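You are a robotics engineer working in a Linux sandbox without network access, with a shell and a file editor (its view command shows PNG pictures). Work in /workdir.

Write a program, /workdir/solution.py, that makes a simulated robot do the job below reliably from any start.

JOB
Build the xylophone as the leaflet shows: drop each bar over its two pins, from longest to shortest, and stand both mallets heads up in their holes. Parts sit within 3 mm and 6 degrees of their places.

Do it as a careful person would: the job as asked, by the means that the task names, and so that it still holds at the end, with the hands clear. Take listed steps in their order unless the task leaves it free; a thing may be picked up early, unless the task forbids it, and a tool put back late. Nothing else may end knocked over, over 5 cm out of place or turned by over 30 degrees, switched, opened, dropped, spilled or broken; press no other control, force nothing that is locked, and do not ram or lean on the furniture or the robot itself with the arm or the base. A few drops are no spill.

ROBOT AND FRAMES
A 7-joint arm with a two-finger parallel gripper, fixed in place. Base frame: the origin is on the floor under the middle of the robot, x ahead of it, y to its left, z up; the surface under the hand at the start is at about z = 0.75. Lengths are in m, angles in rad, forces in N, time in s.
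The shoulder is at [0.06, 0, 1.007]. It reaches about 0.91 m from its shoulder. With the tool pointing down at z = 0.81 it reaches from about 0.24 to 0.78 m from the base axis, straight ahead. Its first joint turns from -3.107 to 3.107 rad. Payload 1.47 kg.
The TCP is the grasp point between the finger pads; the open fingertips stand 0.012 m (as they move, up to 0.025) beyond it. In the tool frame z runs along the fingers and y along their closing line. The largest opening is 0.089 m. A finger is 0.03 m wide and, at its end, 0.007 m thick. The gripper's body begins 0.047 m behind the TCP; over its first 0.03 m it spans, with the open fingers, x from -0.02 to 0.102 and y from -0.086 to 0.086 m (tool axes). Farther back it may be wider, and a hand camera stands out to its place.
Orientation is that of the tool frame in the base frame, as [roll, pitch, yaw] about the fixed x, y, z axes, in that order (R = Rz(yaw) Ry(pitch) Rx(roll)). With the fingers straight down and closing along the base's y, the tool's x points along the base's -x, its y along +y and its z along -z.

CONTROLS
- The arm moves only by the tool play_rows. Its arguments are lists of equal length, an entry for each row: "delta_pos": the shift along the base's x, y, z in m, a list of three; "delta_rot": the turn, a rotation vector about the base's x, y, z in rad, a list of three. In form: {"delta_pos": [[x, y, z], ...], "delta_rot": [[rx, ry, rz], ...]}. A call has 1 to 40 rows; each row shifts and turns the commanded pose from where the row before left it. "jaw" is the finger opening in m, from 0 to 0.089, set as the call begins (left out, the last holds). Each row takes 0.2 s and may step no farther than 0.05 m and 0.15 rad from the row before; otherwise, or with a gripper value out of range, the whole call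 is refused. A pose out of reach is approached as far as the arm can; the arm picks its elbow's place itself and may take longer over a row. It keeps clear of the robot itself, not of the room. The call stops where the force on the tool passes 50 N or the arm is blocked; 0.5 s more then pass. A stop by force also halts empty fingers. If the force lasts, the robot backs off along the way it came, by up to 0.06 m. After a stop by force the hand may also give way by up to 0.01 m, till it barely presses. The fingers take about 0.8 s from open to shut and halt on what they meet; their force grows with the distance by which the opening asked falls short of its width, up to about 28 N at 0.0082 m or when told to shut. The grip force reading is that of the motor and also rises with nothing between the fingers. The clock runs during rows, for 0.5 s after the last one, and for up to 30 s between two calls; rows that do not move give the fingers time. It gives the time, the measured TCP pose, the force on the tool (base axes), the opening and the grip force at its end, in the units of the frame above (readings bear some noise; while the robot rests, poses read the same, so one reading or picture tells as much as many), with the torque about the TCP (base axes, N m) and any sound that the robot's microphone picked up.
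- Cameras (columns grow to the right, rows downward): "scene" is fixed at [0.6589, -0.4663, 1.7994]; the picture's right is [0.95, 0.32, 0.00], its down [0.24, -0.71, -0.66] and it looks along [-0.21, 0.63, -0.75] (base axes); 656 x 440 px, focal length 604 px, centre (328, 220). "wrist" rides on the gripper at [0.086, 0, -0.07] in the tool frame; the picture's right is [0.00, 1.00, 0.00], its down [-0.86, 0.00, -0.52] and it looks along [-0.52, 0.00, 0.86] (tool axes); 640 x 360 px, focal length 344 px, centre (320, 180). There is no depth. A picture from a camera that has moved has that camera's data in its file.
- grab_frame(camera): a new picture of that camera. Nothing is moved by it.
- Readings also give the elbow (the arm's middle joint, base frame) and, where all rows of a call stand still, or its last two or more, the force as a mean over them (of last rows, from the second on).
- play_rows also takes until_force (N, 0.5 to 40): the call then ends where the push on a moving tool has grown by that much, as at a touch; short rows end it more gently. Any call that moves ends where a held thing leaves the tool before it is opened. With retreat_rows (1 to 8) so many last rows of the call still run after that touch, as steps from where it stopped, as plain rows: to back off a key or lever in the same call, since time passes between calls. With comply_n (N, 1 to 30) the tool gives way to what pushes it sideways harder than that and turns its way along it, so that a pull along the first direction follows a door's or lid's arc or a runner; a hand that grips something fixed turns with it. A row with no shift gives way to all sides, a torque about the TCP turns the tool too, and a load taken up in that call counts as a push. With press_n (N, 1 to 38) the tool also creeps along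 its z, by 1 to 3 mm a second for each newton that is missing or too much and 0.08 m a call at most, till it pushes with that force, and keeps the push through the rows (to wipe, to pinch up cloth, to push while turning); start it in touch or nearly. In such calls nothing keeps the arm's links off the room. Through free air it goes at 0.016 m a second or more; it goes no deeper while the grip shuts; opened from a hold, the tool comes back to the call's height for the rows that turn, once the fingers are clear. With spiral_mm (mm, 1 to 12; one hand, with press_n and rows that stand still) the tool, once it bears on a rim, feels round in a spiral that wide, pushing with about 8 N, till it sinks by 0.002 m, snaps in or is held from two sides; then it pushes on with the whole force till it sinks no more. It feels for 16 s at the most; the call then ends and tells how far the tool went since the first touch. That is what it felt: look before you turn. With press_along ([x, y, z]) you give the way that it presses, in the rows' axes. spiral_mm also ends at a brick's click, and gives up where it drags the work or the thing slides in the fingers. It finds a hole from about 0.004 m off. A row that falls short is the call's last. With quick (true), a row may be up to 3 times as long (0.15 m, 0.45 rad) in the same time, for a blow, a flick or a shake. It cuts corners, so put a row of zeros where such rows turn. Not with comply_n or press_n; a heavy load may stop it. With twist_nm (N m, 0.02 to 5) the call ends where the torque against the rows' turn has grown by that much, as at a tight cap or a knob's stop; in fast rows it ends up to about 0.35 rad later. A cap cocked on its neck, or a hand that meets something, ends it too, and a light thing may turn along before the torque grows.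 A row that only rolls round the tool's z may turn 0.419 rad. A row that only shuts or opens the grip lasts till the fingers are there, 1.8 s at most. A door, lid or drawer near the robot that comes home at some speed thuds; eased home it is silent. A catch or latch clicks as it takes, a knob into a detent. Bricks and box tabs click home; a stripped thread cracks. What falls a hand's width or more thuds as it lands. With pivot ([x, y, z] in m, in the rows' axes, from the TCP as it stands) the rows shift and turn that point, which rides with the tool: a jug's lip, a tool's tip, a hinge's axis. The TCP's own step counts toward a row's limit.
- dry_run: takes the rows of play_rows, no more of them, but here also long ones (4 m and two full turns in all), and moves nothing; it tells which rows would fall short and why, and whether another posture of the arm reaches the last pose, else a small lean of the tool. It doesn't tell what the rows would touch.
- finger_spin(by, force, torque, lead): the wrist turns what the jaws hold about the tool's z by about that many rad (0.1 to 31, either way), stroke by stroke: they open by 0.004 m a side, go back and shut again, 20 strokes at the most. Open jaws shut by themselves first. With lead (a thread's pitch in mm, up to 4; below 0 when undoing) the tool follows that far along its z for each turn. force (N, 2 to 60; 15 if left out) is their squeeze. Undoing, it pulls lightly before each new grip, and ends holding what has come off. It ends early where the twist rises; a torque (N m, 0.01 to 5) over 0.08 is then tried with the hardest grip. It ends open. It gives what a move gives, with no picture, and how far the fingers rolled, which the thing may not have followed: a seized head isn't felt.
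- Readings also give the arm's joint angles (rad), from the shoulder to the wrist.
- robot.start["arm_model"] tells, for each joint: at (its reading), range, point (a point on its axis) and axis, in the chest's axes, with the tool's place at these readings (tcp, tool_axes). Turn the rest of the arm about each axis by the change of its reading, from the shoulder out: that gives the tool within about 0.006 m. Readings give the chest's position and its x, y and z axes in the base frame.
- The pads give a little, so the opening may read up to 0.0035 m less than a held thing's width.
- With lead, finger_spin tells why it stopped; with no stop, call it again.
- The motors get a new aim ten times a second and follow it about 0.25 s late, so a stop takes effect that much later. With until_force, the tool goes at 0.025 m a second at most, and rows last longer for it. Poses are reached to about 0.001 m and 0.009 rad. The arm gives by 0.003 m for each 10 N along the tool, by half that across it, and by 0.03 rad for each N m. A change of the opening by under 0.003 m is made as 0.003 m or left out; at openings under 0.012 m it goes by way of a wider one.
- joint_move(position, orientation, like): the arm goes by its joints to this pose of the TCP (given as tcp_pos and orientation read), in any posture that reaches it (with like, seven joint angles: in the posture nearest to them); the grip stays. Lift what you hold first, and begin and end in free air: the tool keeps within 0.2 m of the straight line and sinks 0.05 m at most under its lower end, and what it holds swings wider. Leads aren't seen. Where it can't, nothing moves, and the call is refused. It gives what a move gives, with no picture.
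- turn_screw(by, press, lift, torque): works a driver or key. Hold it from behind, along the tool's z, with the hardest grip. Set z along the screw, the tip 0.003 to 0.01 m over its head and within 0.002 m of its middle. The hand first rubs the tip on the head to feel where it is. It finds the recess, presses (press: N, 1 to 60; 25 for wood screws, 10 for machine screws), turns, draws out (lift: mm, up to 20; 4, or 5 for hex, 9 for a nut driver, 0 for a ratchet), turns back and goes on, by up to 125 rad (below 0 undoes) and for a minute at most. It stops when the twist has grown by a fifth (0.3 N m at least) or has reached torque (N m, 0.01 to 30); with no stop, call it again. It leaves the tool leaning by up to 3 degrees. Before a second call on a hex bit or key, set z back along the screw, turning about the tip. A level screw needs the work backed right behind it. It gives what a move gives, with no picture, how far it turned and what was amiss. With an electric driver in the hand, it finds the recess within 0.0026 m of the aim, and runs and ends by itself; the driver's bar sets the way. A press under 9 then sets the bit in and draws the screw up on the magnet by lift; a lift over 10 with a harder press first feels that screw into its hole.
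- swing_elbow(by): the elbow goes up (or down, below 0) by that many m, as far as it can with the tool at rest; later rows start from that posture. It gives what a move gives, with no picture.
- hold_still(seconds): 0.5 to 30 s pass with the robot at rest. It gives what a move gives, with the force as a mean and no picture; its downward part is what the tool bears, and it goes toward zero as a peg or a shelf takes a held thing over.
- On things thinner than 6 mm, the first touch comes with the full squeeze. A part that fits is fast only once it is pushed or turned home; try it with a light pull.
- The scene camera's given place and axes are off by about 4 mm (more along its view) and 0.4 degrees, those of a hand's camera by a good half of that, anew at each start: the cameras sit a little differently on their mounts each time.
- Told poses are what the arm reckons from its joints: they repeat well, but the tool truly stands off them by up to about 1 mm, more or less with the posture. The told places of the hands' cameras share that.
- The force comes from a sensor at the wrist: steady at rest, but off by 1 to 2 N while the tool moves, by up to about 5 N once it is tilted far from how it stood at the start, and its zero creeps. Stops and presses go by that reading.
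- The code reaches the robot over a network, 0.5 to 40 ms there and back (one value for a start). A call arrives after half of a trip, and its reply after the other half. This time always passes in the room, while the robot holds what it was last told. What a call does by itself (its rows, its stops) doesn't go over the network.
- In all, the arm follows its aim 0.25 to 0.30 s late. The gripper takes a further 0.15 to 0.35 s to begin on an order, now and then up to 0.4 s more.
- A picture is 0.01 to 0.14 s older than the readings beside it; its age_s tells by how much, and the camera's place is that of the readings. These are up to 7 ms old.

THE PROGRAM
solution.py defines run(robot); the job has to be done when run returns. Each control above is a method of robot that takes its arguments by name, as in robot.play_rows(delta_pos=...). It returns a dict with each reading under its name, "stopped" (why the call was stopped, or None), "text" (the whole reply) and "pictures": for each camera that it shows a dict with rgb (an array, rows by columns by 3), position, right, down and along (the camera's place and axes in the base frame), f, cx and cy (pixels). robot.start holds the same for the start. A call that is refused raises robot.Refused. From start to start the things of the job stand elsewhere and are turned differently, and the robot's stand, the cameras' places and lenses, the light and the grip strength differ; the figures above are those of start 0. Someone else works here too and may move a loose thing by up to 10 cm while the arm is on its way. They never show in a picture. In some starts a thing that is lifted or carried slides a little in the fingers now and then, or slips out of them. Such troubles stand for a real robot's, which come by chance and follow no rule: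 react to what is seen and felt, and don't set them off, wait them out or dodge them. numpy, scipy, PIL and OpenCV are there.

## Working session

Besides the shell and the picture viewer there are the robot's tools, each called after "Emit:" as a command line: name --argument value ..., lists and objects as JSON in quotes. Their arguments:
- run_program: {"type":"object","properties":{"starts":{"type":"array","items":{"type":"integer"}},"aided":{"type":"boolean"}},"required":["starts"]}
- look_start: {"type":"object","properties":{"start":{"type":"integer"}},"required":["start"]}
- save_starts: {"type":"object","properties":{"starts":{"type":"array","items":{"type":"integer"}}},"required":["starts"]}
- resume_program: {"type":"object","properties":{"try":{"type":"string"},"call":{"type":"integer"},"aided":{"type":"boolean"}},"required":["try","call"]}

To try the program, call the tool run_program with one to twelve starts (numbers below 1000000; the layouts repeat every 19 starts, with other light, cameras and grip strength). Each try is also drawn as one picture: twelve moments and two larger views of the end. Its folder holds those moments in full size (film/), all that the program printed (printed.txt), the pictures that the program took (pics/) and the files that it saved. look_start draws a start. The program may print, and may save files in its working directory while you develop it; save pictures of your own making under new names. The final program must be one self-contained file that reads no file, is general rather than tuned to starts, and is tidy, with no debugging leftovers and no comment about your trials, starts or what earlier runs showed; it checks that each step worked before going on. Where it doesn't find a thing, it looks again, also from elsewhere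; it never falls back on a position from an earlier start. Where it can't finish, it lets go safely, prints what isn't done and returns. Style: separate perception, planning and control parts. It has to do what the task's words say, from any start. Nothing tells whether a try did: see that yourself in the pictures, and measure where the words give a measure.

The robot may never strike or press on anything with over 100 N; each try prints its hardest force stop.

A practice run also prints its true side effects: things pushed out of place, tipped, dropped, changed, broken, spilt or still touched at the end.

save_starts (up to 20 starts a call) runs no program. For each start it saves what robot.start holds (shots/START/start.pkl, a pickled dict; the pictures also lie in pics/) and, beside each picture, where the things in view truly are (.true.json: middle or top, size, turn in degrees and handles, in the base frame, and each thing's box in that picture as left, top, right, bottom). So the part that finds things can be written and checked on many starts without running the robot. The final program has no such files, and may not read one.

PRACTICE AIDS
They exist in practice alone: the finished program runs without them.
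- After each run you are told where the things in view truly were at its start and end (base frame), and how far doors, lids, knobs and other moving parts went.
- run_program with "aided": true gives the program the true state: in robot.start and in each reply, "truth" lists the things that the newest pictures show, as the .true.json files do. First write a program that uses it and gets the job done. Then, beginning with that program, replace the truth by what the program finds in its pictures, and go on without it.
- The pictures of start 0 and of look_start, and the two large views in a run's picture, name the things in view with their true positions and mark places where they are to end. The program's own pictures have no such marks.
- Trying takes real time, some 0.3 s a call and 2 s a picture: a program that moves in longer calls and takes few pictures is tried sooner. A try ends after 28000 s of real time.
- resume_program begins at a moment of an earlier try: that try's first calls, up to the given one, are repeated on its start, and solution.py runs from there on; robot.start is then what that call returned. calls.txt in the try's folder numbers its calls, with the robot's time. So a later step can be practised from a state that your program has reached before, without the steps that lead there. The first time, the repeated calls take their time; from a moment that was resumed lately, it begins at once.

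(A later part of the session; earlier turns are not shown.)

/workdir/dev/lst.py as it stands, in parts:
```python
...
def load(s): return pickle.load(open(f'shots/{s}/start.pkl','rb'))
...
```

View /workdir/dev/sheet_scene_0.png

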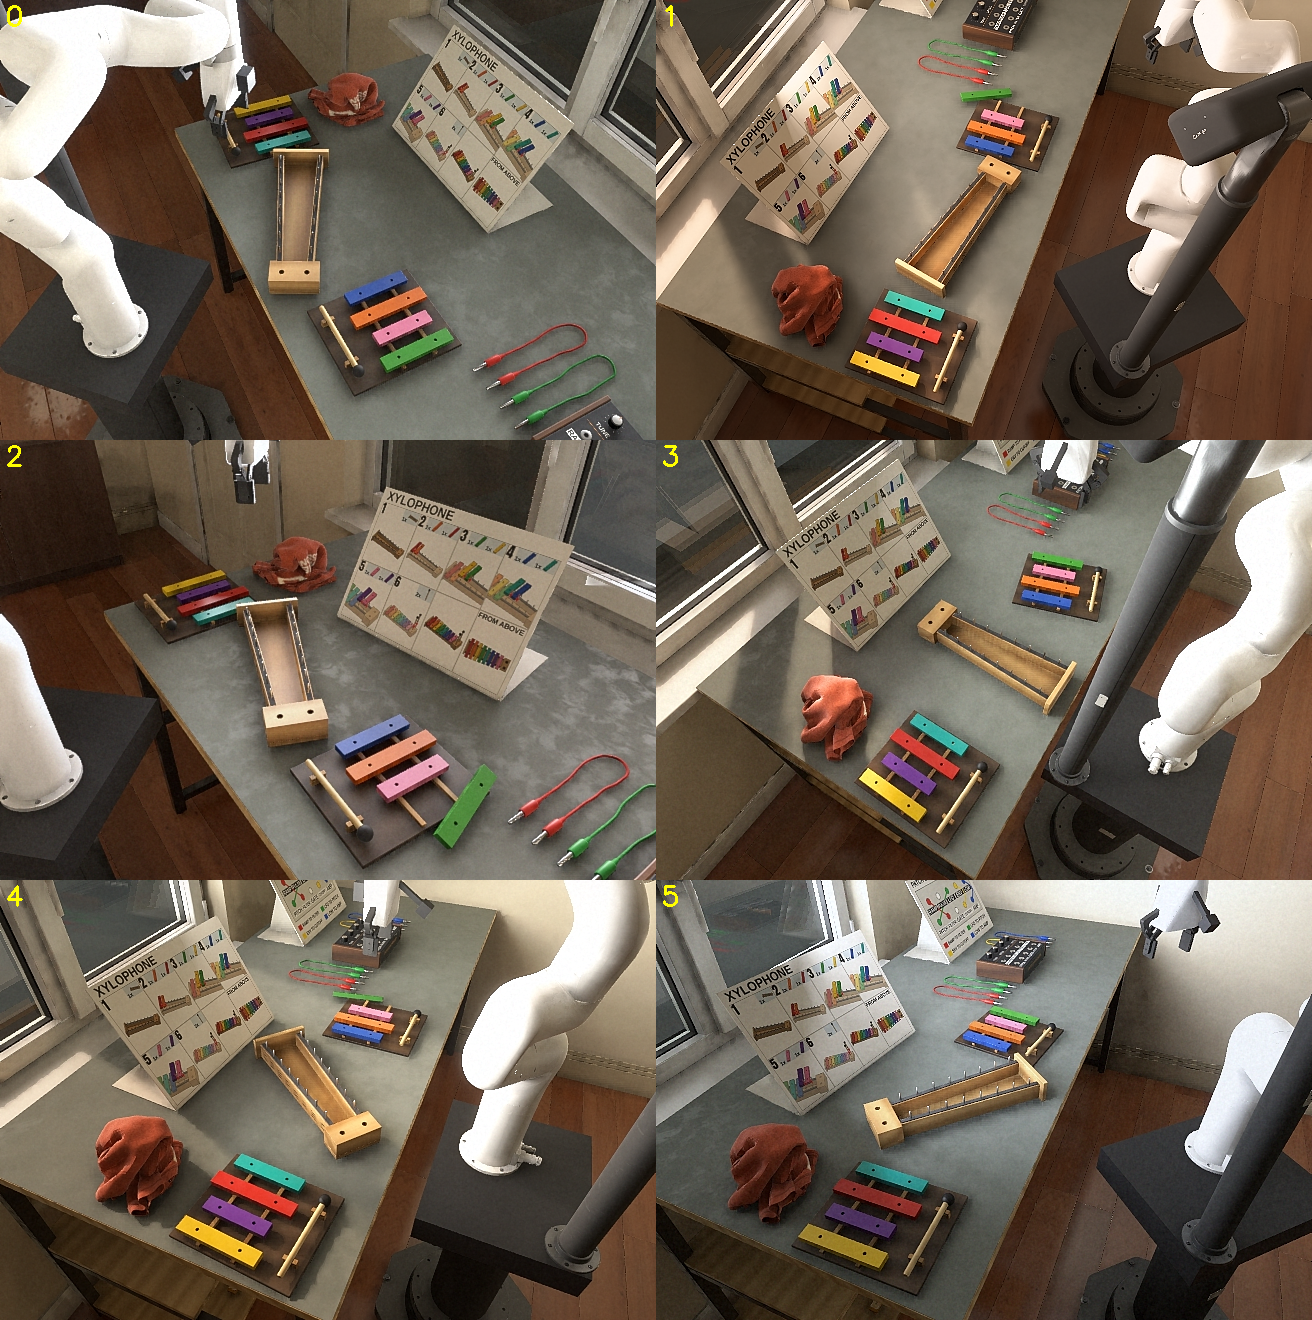

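View /workdir/dev/sheet_scene_6.png

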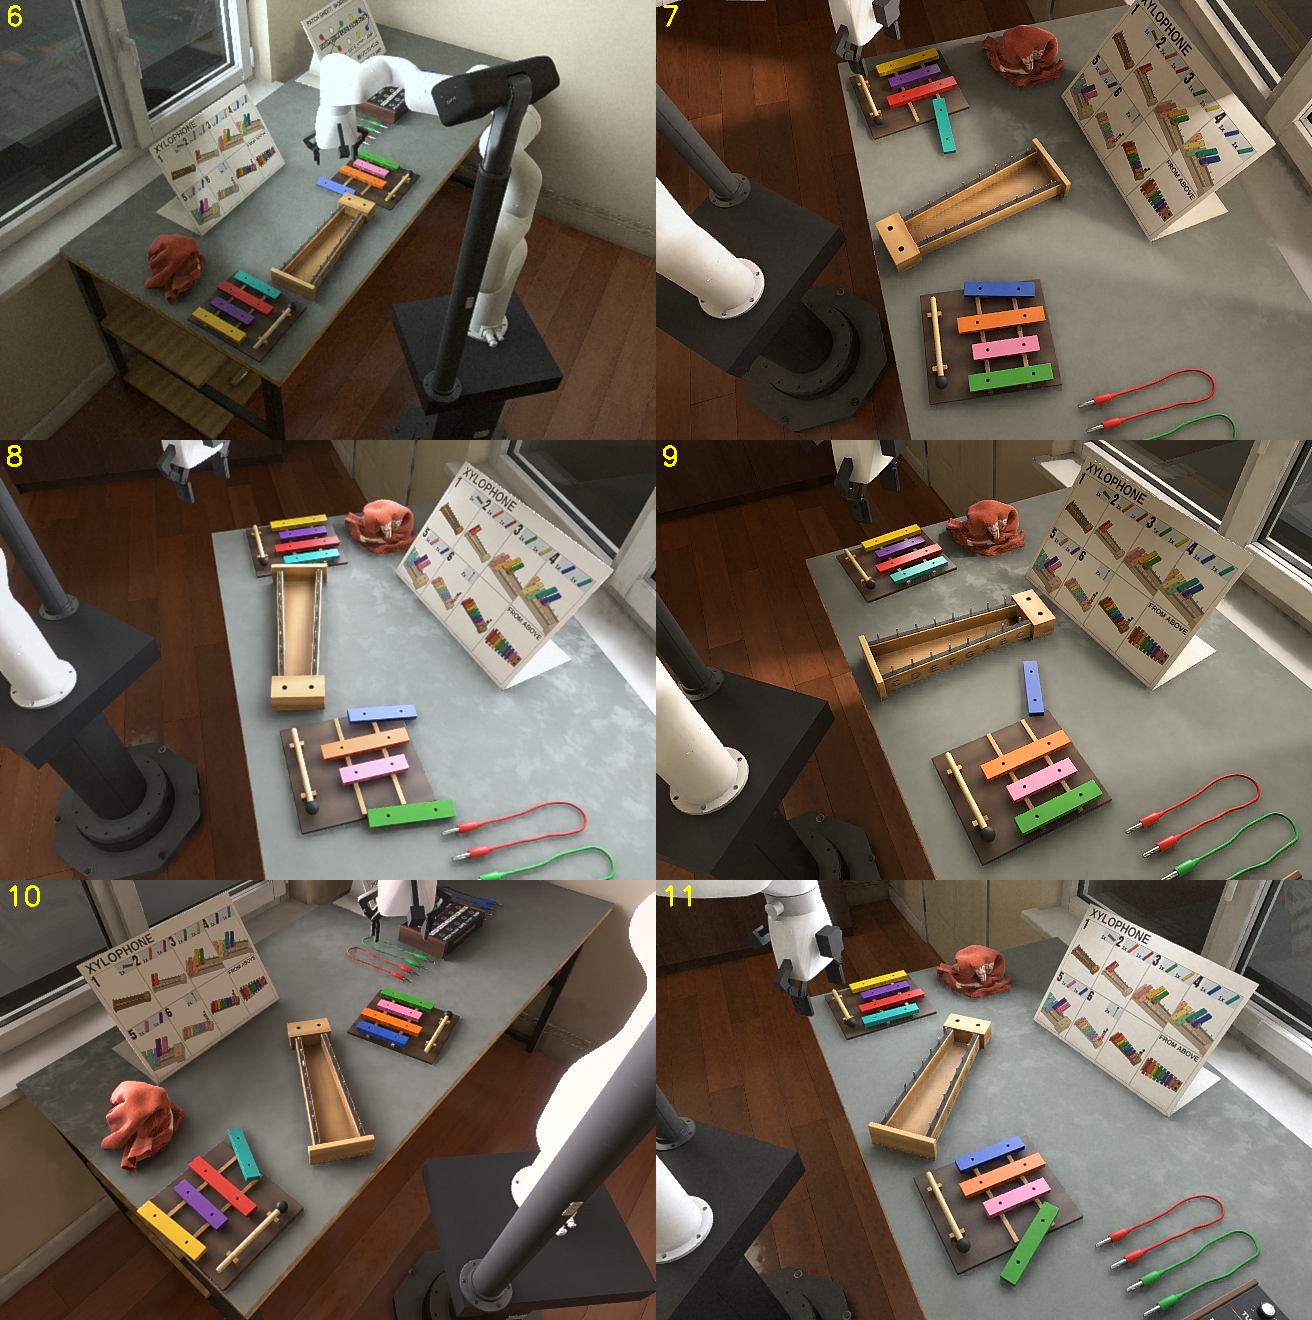

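View /workdir/dev/sheet_scene_12.png

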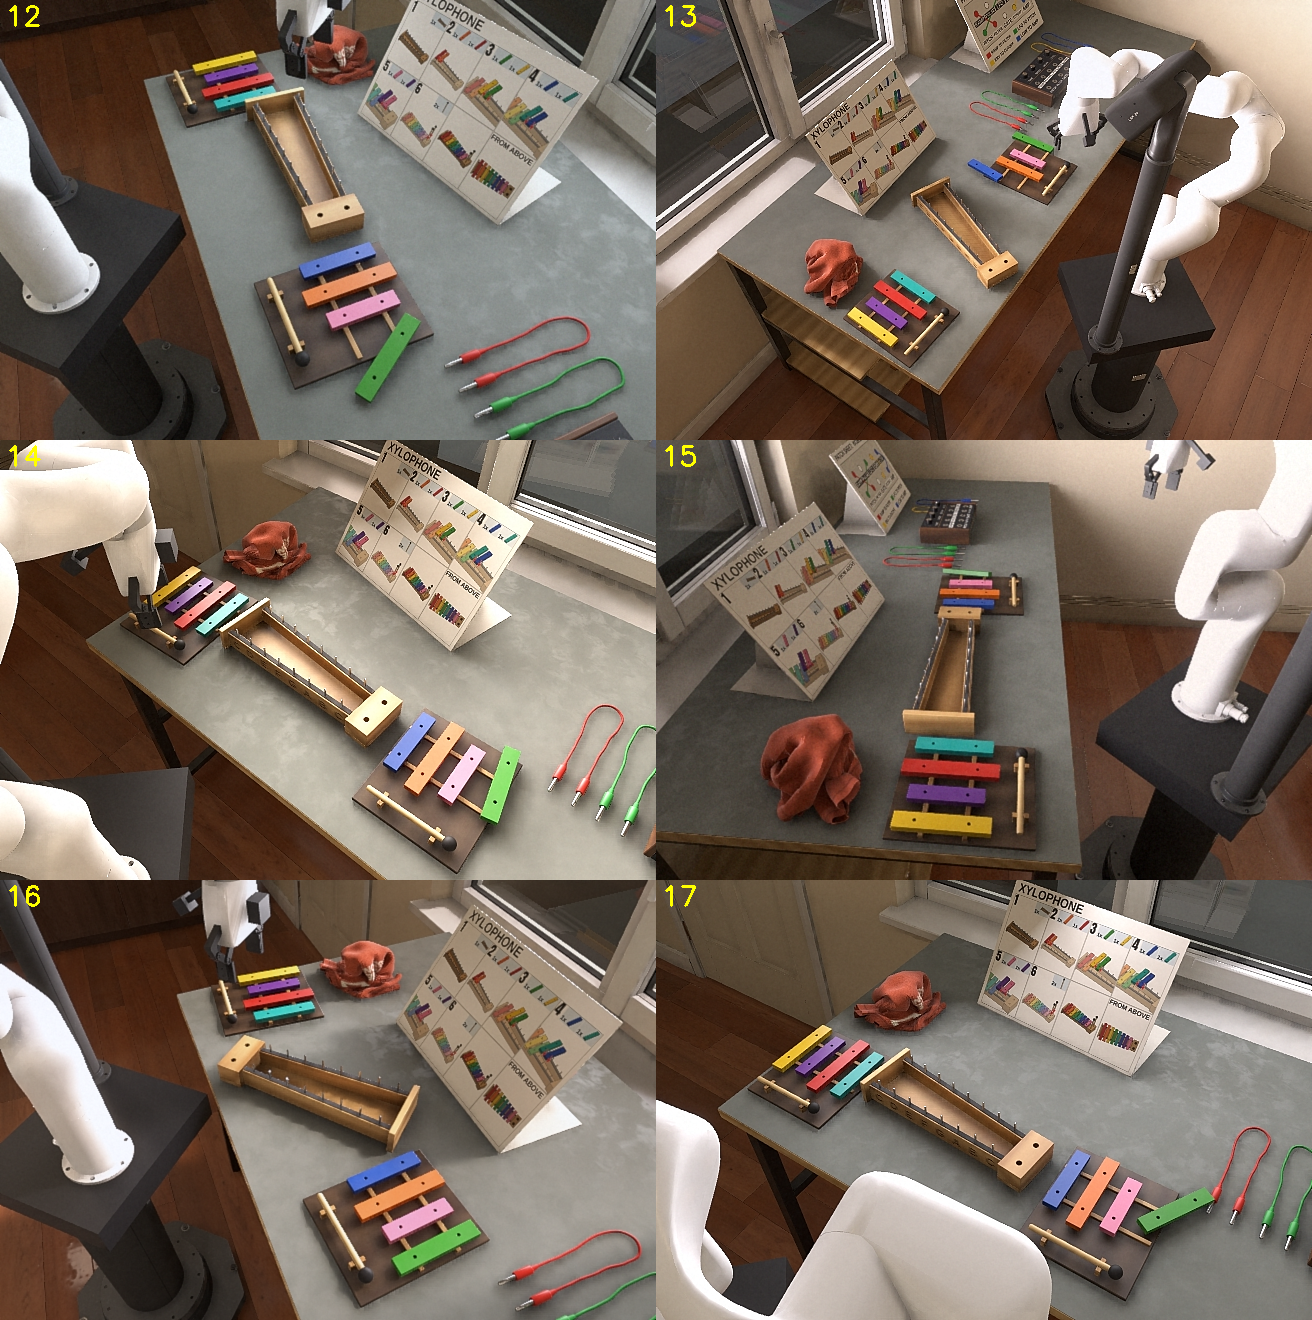

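```bash
cd /workdir && cat > solution.py <<'E'
import numpy as np, pickle
from scipy.spatial.transform import Rotation as Rot

def R_of(r): return Rot.from_euler('xyz', r['orientation']).as_matrix()
def down(yaw, pitch=0.0):
    x = np.array([np.cos(yaw), np.sin(yaw), 0]); z = np.array([0,0,-1.0])
    R = np.column_stack([x, np.cross(z,x), z])
    return R @ Rot.from_rotvec([0,pitch,0]).as_matrix()
class Arm:
    def __init__(s, robot):
        s.robot=robot; s.r=robot.start; s.log=[]
    def go(s,p,R,**kw):
        p0=np.array(s.r['tcp_pos']); R0=R_of(s.r)
        dp=np.array(p)-p0; dr=Rot.from_matrix(R@R0.T).as_rotvec()
        n=int(max(1,np.ceil(np.linalg.norm(dp)/0.04),np.ceil(np.linalg.norm(dr)/0.14)))
        s.r=s.robot.play_rows(delta_pos=[(dp/n).tolist()]*n+[[0,0,0]],delta_rot=[(dr/n).tolist()]*n+[[0,0,0]],**kw)
        print('go',np.round(p,4),'err',np.round(np.array(s.r['tcp_pos'])-p,4),np.round(Rot.from_matrix(R_of(s.r)@R.T).as_rotvec(),4),s.r['stopped'], list(s.r.get('pictures',{}).keys()))
    def look(s,tag):
        r=s.robot.grab_frame(camera='wrist')
        s.log.append((tag,r,s.r))
        return r
def run(robot):
    a=Arm(robot)
    T={t['name']:t for t in robot.start['truth']['things']} if isinstance(robot.start['truth'],dict) else {t['name']:t for t in robot.start['truth']}
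    f=T['xylophone frame']; c=np.array(f['centre']); y=np.radians(f['yaw'])
    u=np.array([np.cos(y),np.sin(y),0]); v=np.array([-u[1],u[0],0])
    a.go([c[0],c[1],1.0],down(np.pi+0.8))
    print(a.r['text']); print(a.r.keys())
    r=a.look('a'); print(r['text']); print(r.keys())
    for yaw in (y-np.pi/2, y-np.pi, y-3*np.pi/2):
        a.go([c[0],c[1],1.0],down(yaw))
        a.look('hi')
        for s in (-0.12,0,0.13):
            a.go([c[0]+s*u[0],c[1]+s*u[1],0.87],down(yaw))
            a.look('lo')
        a.go([c[0],c[1],0.95],down(yaw))
    print(a.r['text'])
    a.go([0.45,0.45,1.0],down(np.pi+0.8,-0.6)); a.look('leaflet')
    a.go([0.52,0.48,0.98],down(np.pi+0.8,-0.6)); a.look('leaflet')
    a.go([0.45,0.3,1.0],down(np.pi+0.8))
    b=np.array(T['orange bar']['centre'])
    for z in (0.95,0.87,0.82):
        a.go([b[0],b[1],z],down(np.pi+np.pi/4)); a.look('bar')
    a.go([b[0],b[1],0.9],down(np.pi+np.pi/4))
    a.go([0.499,0.103,0.86],down(np.pi+np.pi/4)); a.look('mallet')
    a.go([0.499,0.103,0.86],down(np.pi-np.pi/4)); a.look('mallet')
    print(a.r['text'])
    pickle.dump(a.log,open('log.pkl','wb'))
E
```

```text
(no output)
```

Emit:
run_program --starts '[0]' --aided true

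```text
start 0: the program ran to its end; ended at 48 s after 45 calls; force stops 0; side effects: none; picture: runs/003_start0/film.png
truly, at the start (base frame, m): xylophone frame middle [0.311, 0.376, 0.782], turned -72.0 degrees; red bar middle [0.151, 0.646, 0.771], turned -49.0 degrees; orange bar middle [0.569, 0.206, 0.771], turned -45.0 degrees; yellow bar middle [0.081, 0.726, 0.771], turned -49.0 degrees; green bar middle [0.644, 0.131, 0.771], turned -45.0 degrees; teal bar middle [0.186, 0.606, 0.771], turned -49.0 degrees; blue bar middle [0.532, 0.244, 0.771], turned -45.0 degrees; purple bar middle [0.116, 0.686, 0.771], turned -49.0 degrees; pink bar middle [0.606, 0.169, 0.771], turned -45.0 degrees; mallet middle [0.039, 0.587, 0.774], turned 41.0 degrees; mallet middle [0.499, 0.103, 0.774], turned 45.0 degrees; bar board middle [0.112, 0.647, 0.762], turned -49.0 degrees
truly, at the end (base frame, m): xylophone frame middle [0.311, 0.376, 0.782], turned -72.0 degrees; red bar middle [0.151, 0.646, 0.771], turned -49.0 degrees; orange bar middle [0.569, 0.206, 0.771], turned -45.0 degrees; yellow bar middle [0.081, 0.726, 0.771], turned -49.0 degrees; green bar middle [0.644, 0.131, 0.771], turned -45.0 degrees; teal bar middle [0.186, 0.606, 0.771], turned -49.0 degrees; blue bar middle [0.532, 0.244, 0.771], turned -45.0 degrees; purple bar middle [0.116, 0.686, 0.771], turned -49.0 degrees; pink bar middle [0.606, 0.169, 0.771], turned -45.0 degrees; mallet middle [0.499, 0.103, 0.774], turned 45.0 degrees; bar board middle [0.568, 0.168, 0.762], turned -45.0 degrees; red plug middle [0.78, 0.156, 0.757], turned 135.0 degrees; red plug middle [0.809, 0.126, 0.757], turned 135.0 degrees; green plug middle [0.838, 0.097, 0.757], turned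 135.0 degrees; green plug middle [0.868, 0.068, 0.757], turned 135.0 degrees; red patch lead middle [0.887, 0.233, 0.753]
0.    ] None []
go [0.311 0.376 0.87 ] err [ 0.0004 -0.0006  0.0007] [ 0.0024 -0.0009  0.003 ] None []
go [0.3512 0.2524 0.87  ] err [ 0.0004 -0.0004 -0.0003] [ 0.0024 -0.0009  0.002 ] None []
go [0.311 0.376 0.95 ] err [-0.0004  0.0009  0.001 ] [-0.0024 -0.0024 -0.005 ] None []
go [0.311 0.376 1.   ] err [-0.0001 -0.0007 -0.0004] [ 0.0015  0.0005 -0.0002] None []
go [0.2739 0.4901 0.87  ] err [-0.0006  0.0009  0.0001] [0.0015 0.0005 0.0018] None []
go [0.311 0.376 0.87 ] err [ 0.0004 -0.0004  0.0002] [-0.0025 -0.004  -0.0002] None []
go [0.3512 0.2524 0.87  ] err [-0.0008  0.0003  0.    ] [ 0.0027 -0.0033 -0.0022] None []
go [0.311 0.376 0.95 ] err [-0.0002  0.0003  0.0004] [ 0.0009  0.0024 -0.0002] None []
time_s: 29.3
tcp_pos: [0.3108, 0.3763, 0.9504]
orientation: [-3.14, 0.002, 0.314]
contact_force: [0.1, -0.3, 0.1]
torque: [0.05, 0.01, -0.01]
grip_width: 0.0888
grasp_force: 0.0
joint angles: [0.89, -0.038, 0.091, 2.135, 0.007, 1.047, 0.663]
elbow: [0.082, 0.035, 1.302]
joints allow a turn about the tool's z of: [2.269, -3.665]
chest position: [0.0, 0.0002, 1.007]
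chest axes: [[1.0, 0.0001, 0.0], [-0.0001, 1.0, 0.0], [0.0, 0.0, 1.0]]
go [0.45 0.45 1.  ] err [ 0.0014 -0.0006  0.0004] [ 0.0038 -0.0018 -0.0015] None []
go [0.52 0.48 0.98] err [ 0.0004  0.0003 -0.0003] [-0.0002 -0.0002  0.0064] None []
go [0.45 0.3  1.  ] err [-0.0003 -0.0001  0.0001] [ 0.0025 -0.0003 -0.0024] None []
go [0.569 0.206 0.95 ] err [ 0.0001 -0.0002  0.0001] [-0.0033  0.0024  0.0032] None []
go [0.569 0.206 0.87 ] err [-0.0001  0.      0.0003] [ 0.001  -0.0032 -0.0028] None []
go [0.569 0.206 0.82 ] err [-0.0002 -0.0007 -0.0001] [ 0.0003  0.0003 -0.0038] None []
go [0.569 0.206 0.9  ] err [-0.0002  0.0005  0.0005] [-0.0017  0.0011  0.0052] None []
go [0.499 0.103 0.86 ] err [ 0.      0.0005 -0.0009] [-0.0054 -0.0025 -0.0018] None []
go [0.499 0.103 0.86 ] err [-0.0004  0.0012 -0.0004] [-0.0056  0.002   0.2008] None []
time_s: 48.4
tcp_pos: [0.4986, 0.1042, 0.8596]
orientation: [-3.136, 0.002, 2.557]
contact_force: [-0.1, -0.4, 0.1]
torque: [0.06, -0.01, 0.0]
grip_width: 0.0888
grasp_force: 0.1
joint angles: [-1.691, -1.765, 1.21, 2.14, 1.538, 1.976, 3.065]
elbow: [0.144, 0.2831, 0.9692]
out of reach, approached as far as the arm can: row 11 (row 11: joint 7 at its end (1 is at the shoulder); short by 0.002 m and 0.07 rad)
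joints allow a turn about the tool's z of: [0.0, -6.109]
chest position: [0.0, 0.0002, 1.007]
chest axes: [[1.0, 0.0, 0.0], [0.0, 1.0, 0.0], [0.0, 0.0, 1.0]]
```

```bash
cd /workdir && ls runs/003_start0 runs/003_start0/pics | head -80; head -50 runs/003_start0/printed.txt; head -5 runs/003_start0/calls.txt
```

```text
runs/003_start0:
calls.txt
film
film.png
log.pkl
pics
printed.txt
solution.py

runs/003_start0/pics:
000_scene.json
000_scene.png
000_wrist.json
000_wrist.png
002_wrist.json
002_wrist.png
004_wrist.json
004_wrist.png
007_wrist.json
007_wrist.png
009_wrist.json
009_wrist.png
011_wrist.json
011_wrist.png
015_wrist.json
015_wrist.png
017_wrist.json
017_wrist.png
019_wrist.json
019_wrist.png
021_wrist.json
021_wrist.png
025_wrist.json
025_wrist.png
027_wrist.json
027_wrist.png
030_wrist.json
030_wrist.png
032_wrist.json
032_wrist.png
036_wrist.json
036_wrist.png
038_wrist.json
038_wrist.png
041_wrist.json
041_wrist.png
044_wrist.json
044_wrist.png
046_wrist.json
046_wrist.png
049_wrist.json
049_wrist.png
052_wrist.json
052_wrist.png
go [0.311 0.376 1.   ] err [ 0.0004 -0.0002 -0.0005] [0.0025 0.0026 0.0016] None []
time_s: 2.1
tcp_pos: [0.3114, 0.3758, 0.9995]
orientation: [3.138, 0.0, -2.34]
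contact_force: [-0.1, -0.3, 0.0]
torque: [0.03, -0.02, -0.01]
grip_width: 0.0888
grasp_force: 0.1
joint angles: [1.22, -0.08, -0.232, 2.035, -0.017, 1.185, -2.948]
elbow: [0.0809, 0.021, 1.303]
joints allow a turn about the tool's z of: [5.934, 0.0]
chest position: [0.0, 0.0002, 1.007]
chest axes: [[1.0, 0.0, 0.0], [0.0, 1.0, 0.0], [0.0, 0.0, 1.0]]
dict_keys(['stopped', 'text', 'time_s', 'tcp_pos', 'orientation', 'contact_force', 'torque', 'grip_width', 'grasp_force', 'joint angles', 'elbow', "joints allow a turn about the tool's z of", 'chest position', 'chest axes', 'truth', 'pictures'])
taken
dict_keys(['stopped', 'text', 'taken', 'truth', 'pictures'])
go [0.311 0.376 1.   ] err [-0.0004  0.0006 -0.0007] [-0.0044 -0.0014 -0.0016] None []
go [0.2739 0.4901 0.87  ] err [-0.0001 -0.0002 -0.0003] [-0.0028  0.0033  0.0014] None []
go [0.311 0.376 0.87 ] err [ 0.0007 -0.001   0.0007] [ 0.0012  0.0014 -0.0016] None []
go [0.3512 0.2524 0.87  ] err [-0.0005  0.      0.    ] [ 0.0012  0.0014 -0.0016] None []
go [0.311 0.376 0.95 ] err [0.0002 0.0004 0.0003] [ 0.0001 -0.0021  0.0004] None []
go [0.311 0.376 1.   ] err [-0.0003  0.0006 -0.0009] [-0.0011 -0.0062  0.0001] None []
go [0.2739 0.4901 0.87  ] err [-0.0004 -0.0001 -0.0008] [-0.0046  0.0076  0.    ] None []
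go [0.311 0.376 0.87 ] err [ 0.0004 -0.0006  0.0007] [ 0.0024 -0.0009  0.003 ] None []
go [0.3512 0.2524 0.87  ] err [ 0.0004 -0.0004 -0.0003] [ 0.0024 -0.0009  0.002 ] None []
go [0.311 0.376 0.95 ] err [-0.0004  0.0009  0.001 ] [-0.0024 -0.0024 -0.005 ] None []
go [0.311 0.376 1.   ] err [-0.0001 -0.0007 -0.0004] [ 0.0015  0.0005 -0.0002] None []
go [0.2739 0.4901 0.87  ] err [-0.0006  0.0009  0.0001] [0.0015 0.0005 0.0018] None []
go [0.311 0.376 0.87 ] err [ 0.0004 -0.0004  0.0002] [-0.0025 -0.004  -0.0002] None []
go [0.3512 0.2524 0.87  ] err [-0.0008  0.0003  0.    ] [ 0.0027 -0.0033 -0.0022] None []
go [0.311 0.376 0.95 ] err [-0.0002  0.0003  0.0004] [ 0.0009  0.0024 -0.0002] None []
time_s: 29.3
tcp_pos: [0.3108, 0.3763, 0.9504]
orientation: [-3.14, 0.002, 0.314]
contact_force: [0.1, -0.3, 0.1]
torque: [0.05, 0.01, -0.01]
grip_width: 0.0888
grasp_force: 0.0
joint angles: [0.89, -0.038, 0.091, 2.135, 0.007, 1.047, 0.663]
elbow: [0.082, 0.035, 1.302]
joints allow a turn about the tool's z of: [2.269, -3.665]
chest position: [0.0, 0.0002, 1.007]
chest axes: [[1.0, 0.0001, 0.0], [-0.0001, 1.0, 0.0], [0.0, 0.0, 1.0]]
go [0.45 0.45 1.  ] err [ 0.0014 -0.0006  0.0004] [ 0.0038 -0.0018 -0.0015] None []
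go [0.52 0.48 0.98] err [ 0.0004  0.0003 -0.0003] [-0.0002 -0.0002  0.0064] None []
go [0.45 0.3  1.  ] err [-0.0003 -0.0001  0.0001] [ 0.0025 -0.0003 -0.0024] None []
go [0.569 0.206 0.95 ] err [ 0.0001 -0.0002  0.0001] [-0.0033  0.0024  0.0032] None []
go [0.569 0.206 0.87 ] err [-0.0001  0.      0.0003] [ 0.001  -0.0032 -0.0028] None []
go [0.569 0.206 0.82 ] err [-0.0002 -0.0007 -0.0001] [ 0.0003  0.0003 -0.0038] None []
go [0.569 0.206 0.9  ] err [-0.0002  0.0005  0.0005] [-0.0017  0.0011  0.0052] None []
1 2.1 s play_rows
2 2.1 s grab_frame
3 3.7 s play_rows
4 3.7 s grab_frame
5 5.5 s play_rows
```

```bash
cd /workdir && cat > dev/mont.py <<'E'
import sys, cv2, numpy as np, os
# usage: mont.py out cols scale files...
out=sys.argv[1]; cols=int(sys.argv[2]); sc=float(sys.argv[3]); fs=sys.argv[4:]
ims=[]
for f in fs:
    im=cv2.imread(f); im=cv2.resize(im,None,fx=sc,fy=sc,interpolation=cv2.INTER_CUBIC if sc>1 else cv2.INTER_AREA)
    cv2.putText(im,os.path.basename(f)[:-4],(3,14),0,0.5,(0,255,255),1); ims.append(im)
h=max(i.shape[0] for i in ims); w=max(i.shape[1] for i in ims)
ims=[cv2.copyMakeBorder(i,0,h-i.shape[0],0,w-i.shape[1],0) for i in ims]
while len(ims)%cols: ims.append(np.zeros_like(ims[0]))
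cv2.imwrite(out,np.vstack([np.hstack(ims[i:i+cols]) for i in range(0,len(ims),cols)]))
E
P=runs/003_start0/pics; ls $P/*.png | tail -4; python3 dev/mont.py dev/m1.png 2 1 $P/{004,007,009,011,015,017,019,021}_wrist.png;  python3 dev/mont.py dev/m2.png 2 1 $P/{025,027,032,036,041,044,046,049}_wrist.png;
```

```text
runs/003_start0/pics/044_wrist.png
runs/003_start0/pics/046_wrist.png
runs/003_start0/pics/049_wrist.png
runs/003_start0/pics/052_wrist.png
```

View /workdir/dev/m1.png

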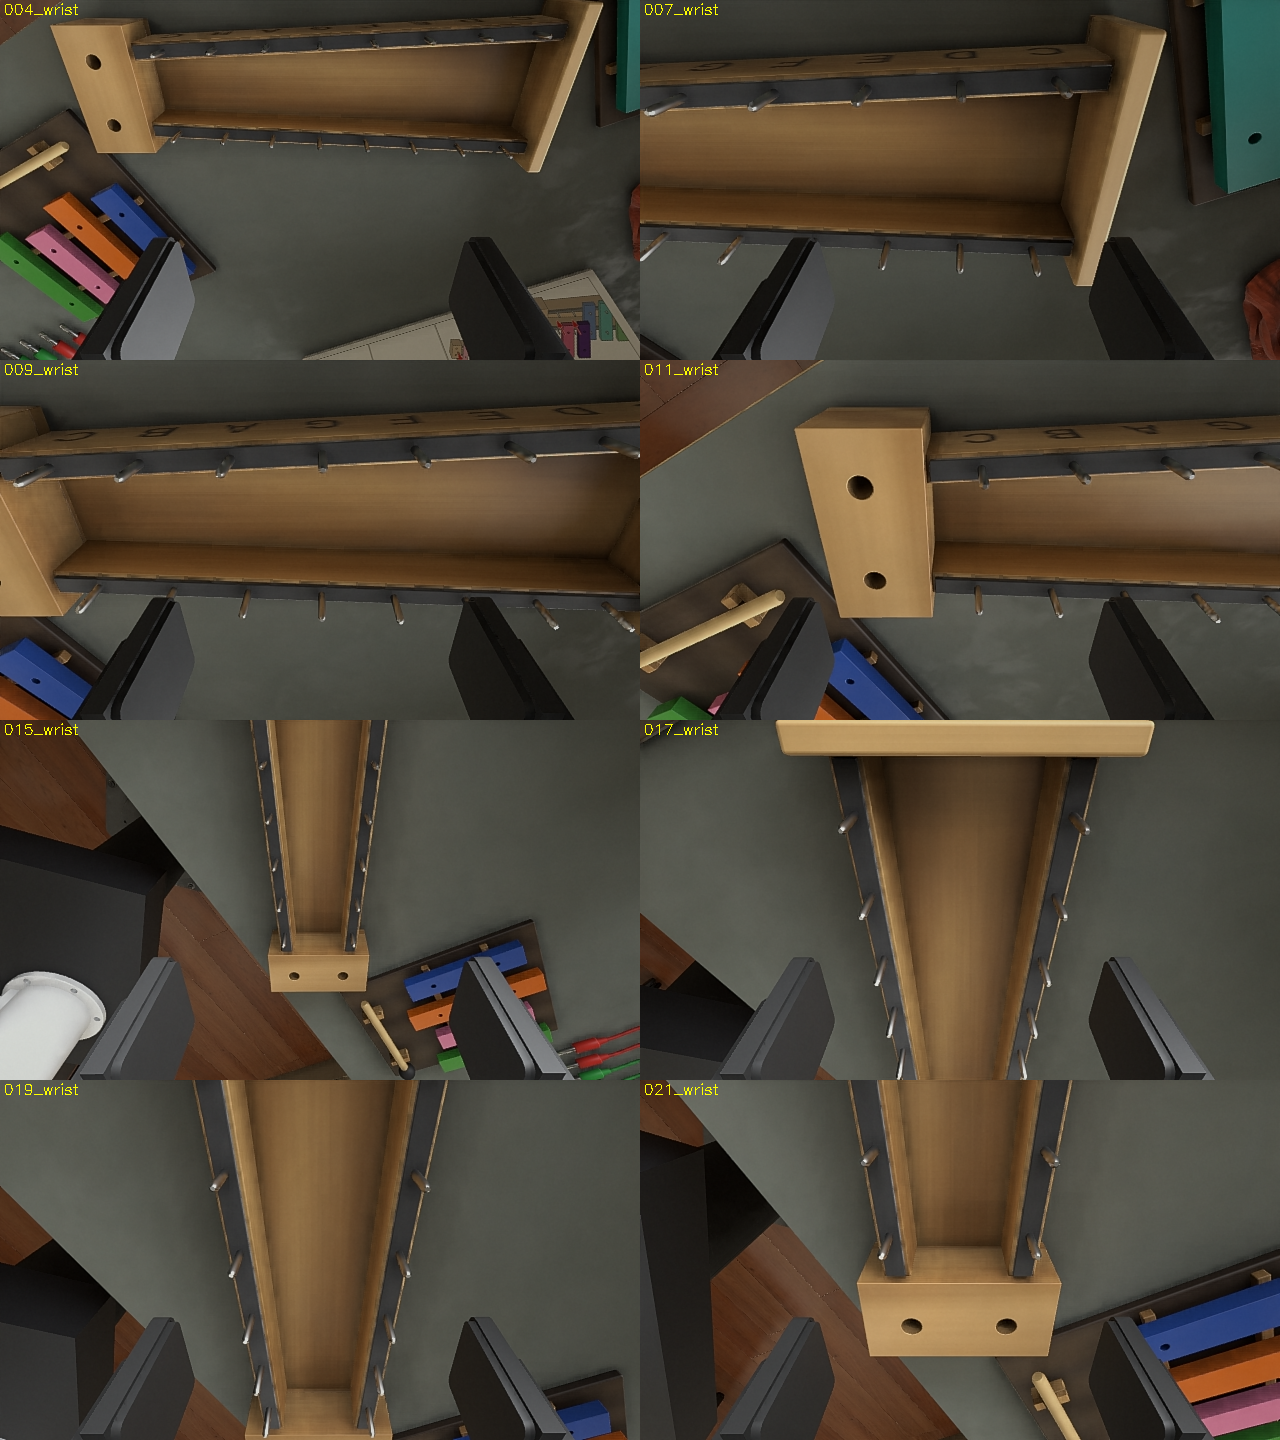

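View /workdir/dev/m2.png

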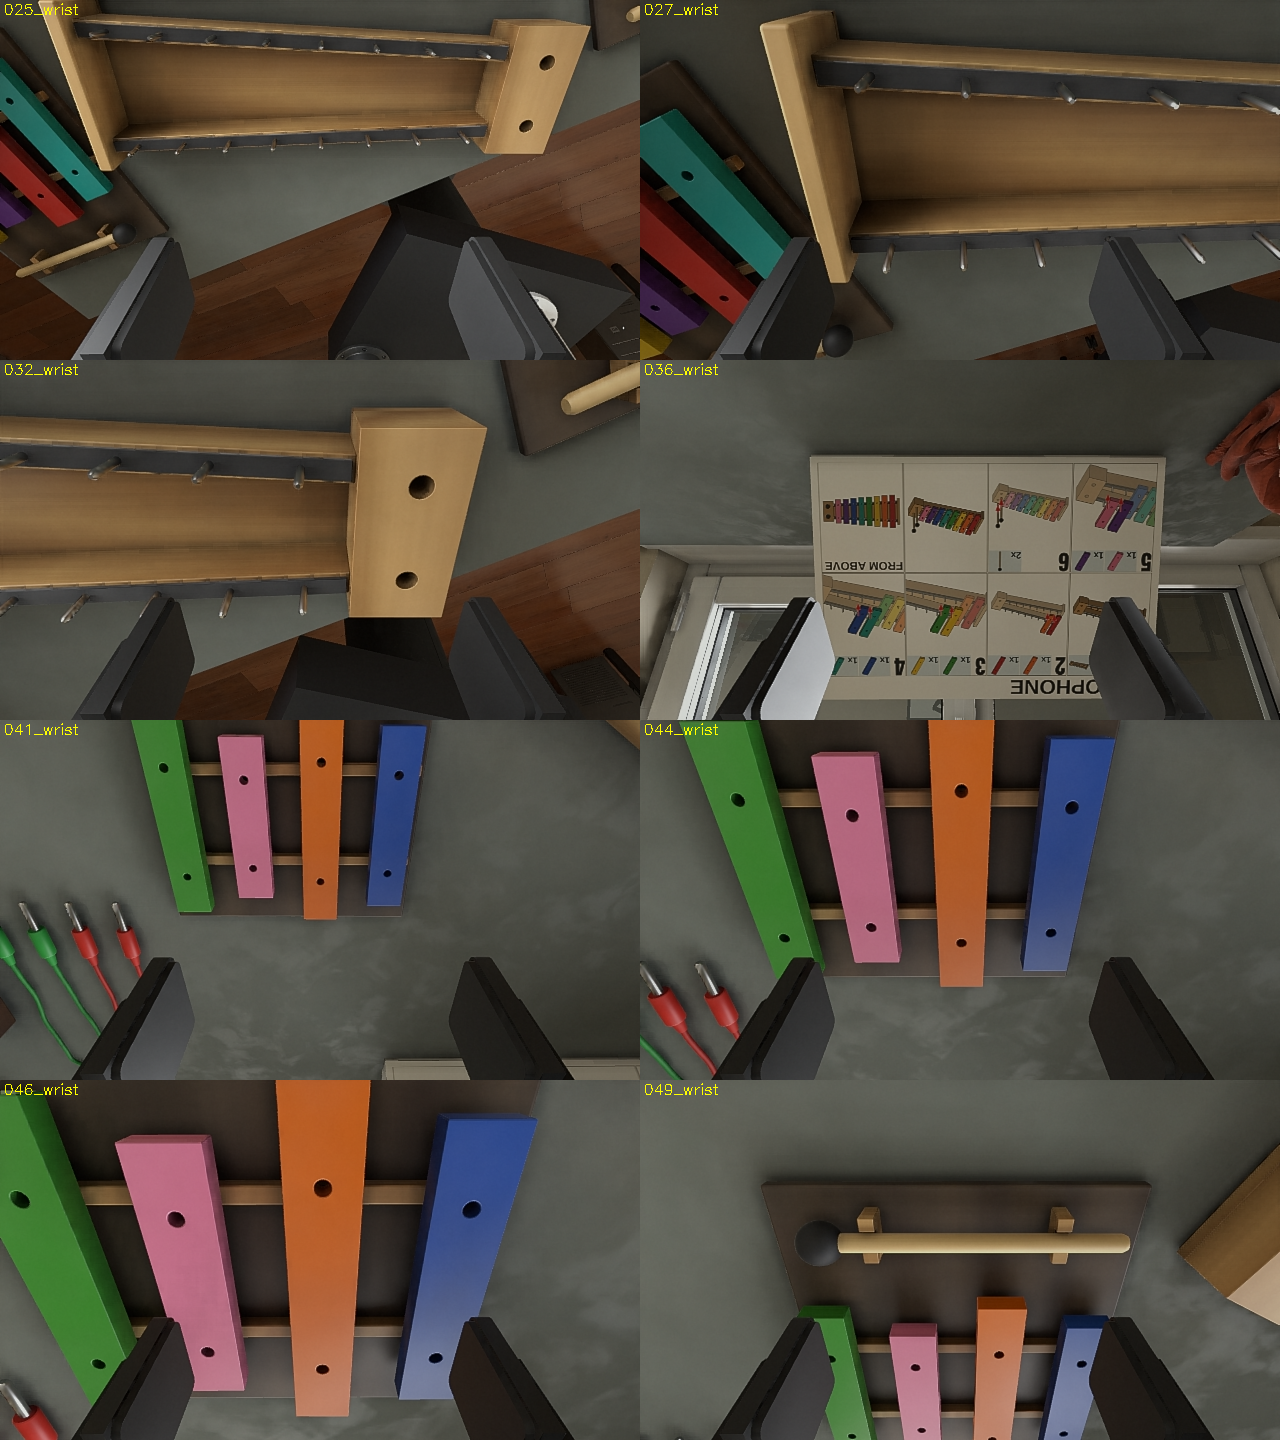

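```bash
cd /workdir && python3 -c "
import cv2
im=cv2.imread('runs/003_start0/pics/038_wrist.png')
im=cv2.rotate(im,cv2.ROTATE_180)
im=cv2.resize(im[:,60:580],None,fx=2.4,fy=2.4,interpolation=cv2.INTER_CUBIC)
cv2.imwrite('dev/m1.png',cv2.convertScaleAbs(im,alpha=1.5))
"
```

```text
(no output)
```

View /workdir/dev/m1.png

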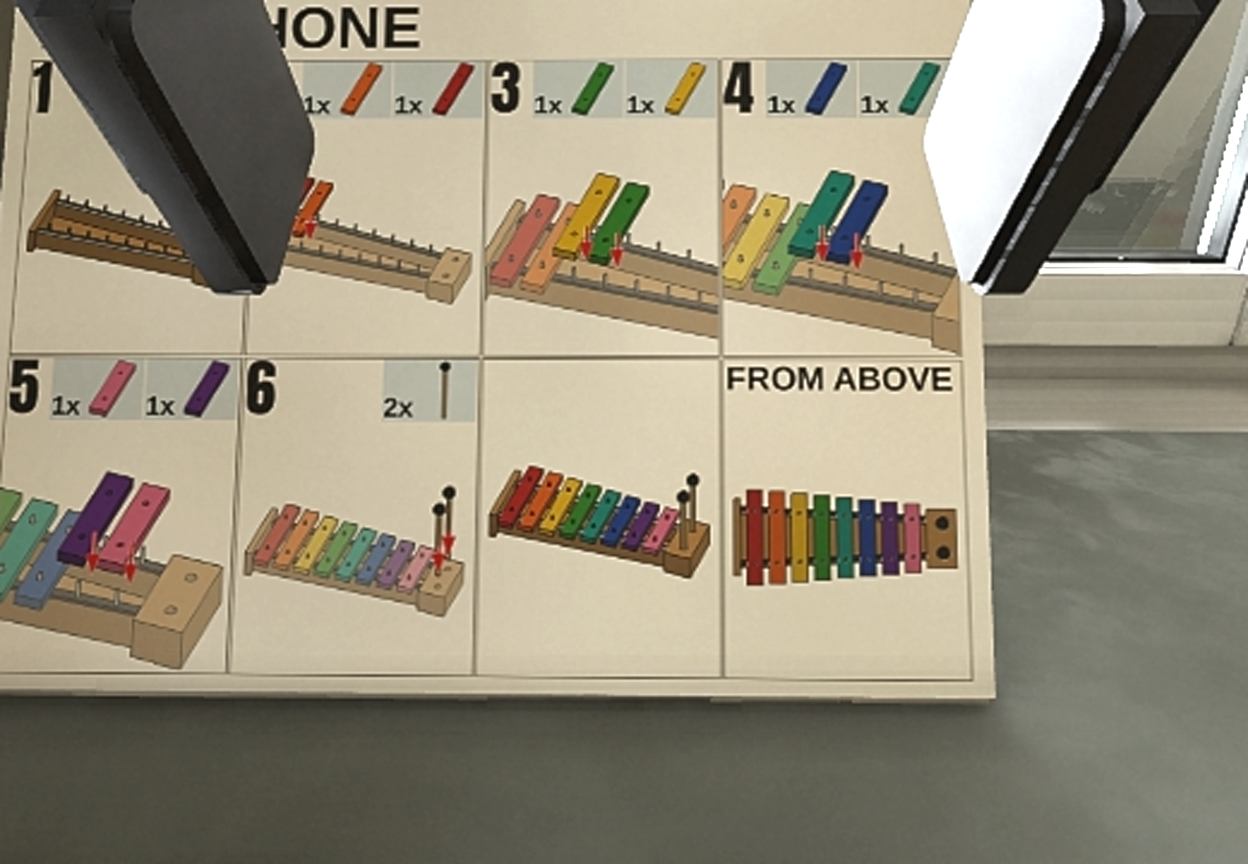

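View /workdir/runs/003_start0/film.png

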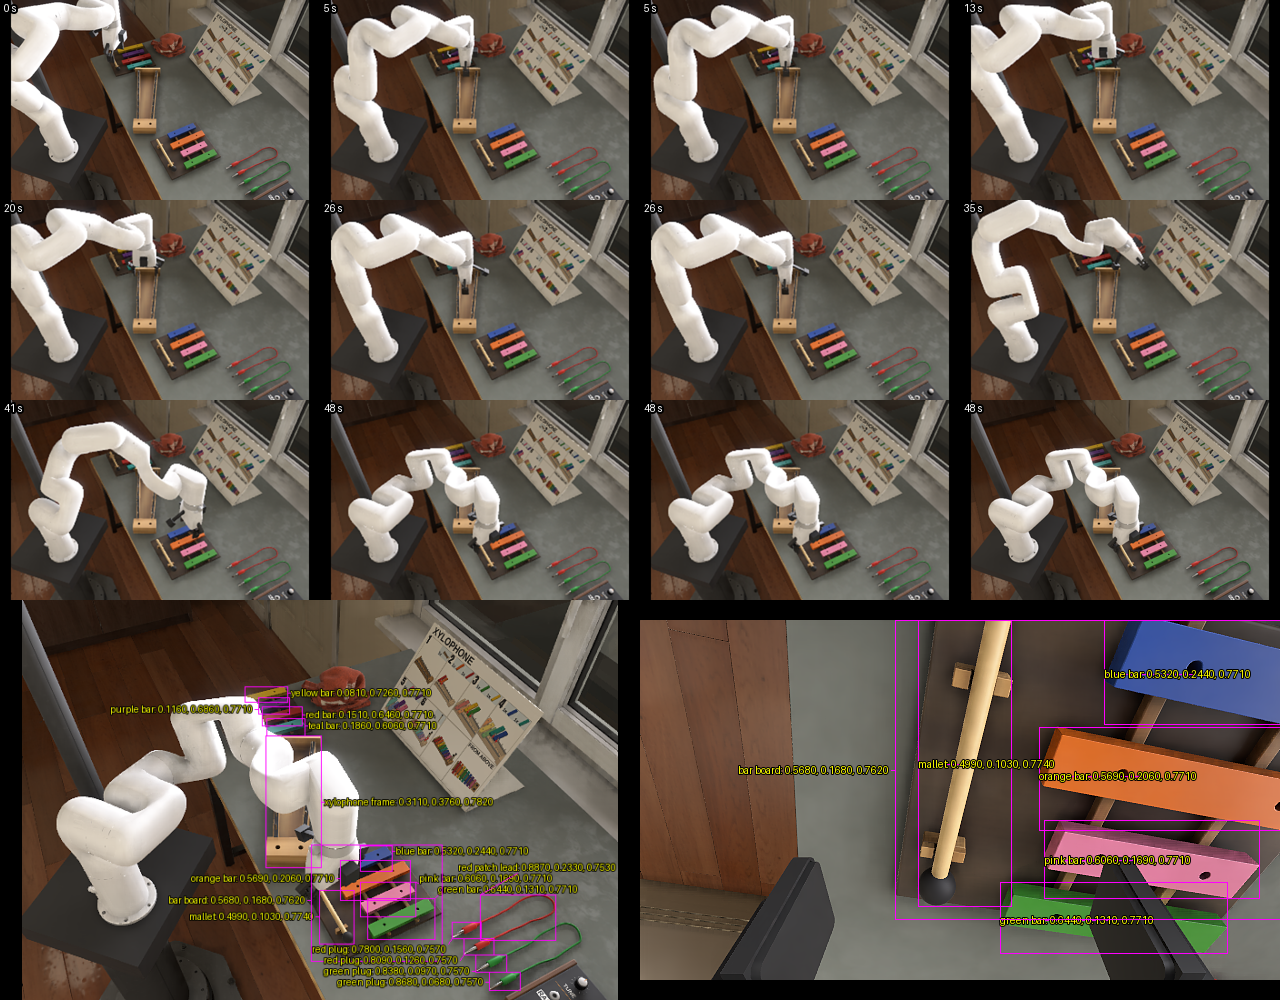

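```bash
cd /workdir && cat > dev/meas.py <<'E'
import pickle, numpy as np, cv2
from scipy.spatial.transform import Rotation as Rot
from scipy.optimize import least_squares
np.set_printoptions(precision=4,suppress=True,linewidth=150)
for s in (0,1,2,3,7,12):
    d=pickle.load(open(f'shots/{s}/start.pkl','rb')); p=d['pictures']['wrist']
    R=Rot.from_euler('xyz',d['orientation']).as_matrix(); C=np.column_stack([p['right'],p['down'],p['along']])
    print(s,R.T@(p['position']-np.array(d['tcp_pos'])),(R.T@C)[:,2],(R.T@C)[:,0])
L=pickle.load(open('runs/003_start0/log.pkl','rb'))
print(L[0][1]['truth'][:2] if isinstance(L[0][1]['truth'],list) else L[0][1]['truth'])
A=[]
for tag,r,st in L:
    p=r['pictures']['wrist']; R=Rot.from_euler('xyz',st['orientation']).as_matrix(); C=np.column_stack([p['right'],p['down'],p['along']])
    A.append(np.r_[R.T@(p['position']-np.array(st['tcp_pos'])),(R.T@C)[:,2],(R.T@C)[:,0]])
print(np.mean(A,0).round(5).tolist(),np.std(A,0))
im=L[4][1]['pictures']['wrist']['rgb'][:,:,::-1]; im2=L[18][1]['pictures']['wrist']['rgb'][:,:,::-1]
a=cv2.resize(im[40:160,190:470],None,fx=4,fy=4,interpolation=cv2.INTER_NEAREST)
b=cv2.resize(im[200:280,190:470],None,fx=4,fy=4,interpolation=cv2.INTER_NEAREST)
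c=cv2.resize(im2[90:160,120:400],None,fx=4,fy=4,interpolation=cv2.INTER_NEAREST)
cv2.imwrite('dev/m1.png',np.vstack([a,b,c]))
E
python3 dev/meas.py
```

```text
0 [ 0.0856 -0.0001 -0.0701] [-0.5181  0.0004  0.8553] [-0.0007  1.     -0.0009]
1 [ 0.0858  0.0001 -0.0705] [-0.5162 -0.0001  0.8564] [-0.0002  1.     -0.0001]
2 [ 0.0857  0.0002 -0.0703] [-0.5181 -0.0004  0.8554] [0.0002 1.     0.0006]
3 [ 0.0859  0.0003 -0.0705] [-0.516   0.0014  0.8566] [ 0.0006  1.     -0.0013]
7 [ 0.0855  0.0002 -0.0702] [-0.5168  0.0001  0.8561] [0.0015 1.     0.0009]
12 [ 0.0858  0.0002 -0.0703] [-0.5166  0.0002  0.8562] [0.0013 1.     0.0005]
[{'name': 'xylophone frame', 'centre': [0.311, 0.376, 0.782], 'size': [0.394, 0.136, 0.065], 'yaw': -72.0, 'tilt': 0, 'foot_top_z': [0.75, 0.815]}, {'name': 'red bar', 'centre': [0.151, 0.646, 0.771], 'size': [0.028, 0.17, 0.012], 'yaw': -49.0, 'tilt': 0, 'foot_top_z': [0.765, 0.777]}]
[0.0857, -1e-05, -0.0703, -0.51769, -0.00016, 0.85557, -0.00054, 1.00001, -0.00011] [0.0002 0.0002 0.0002 0.0013 0.0009 0.0008 0.0006 0.     0.001 ]
```

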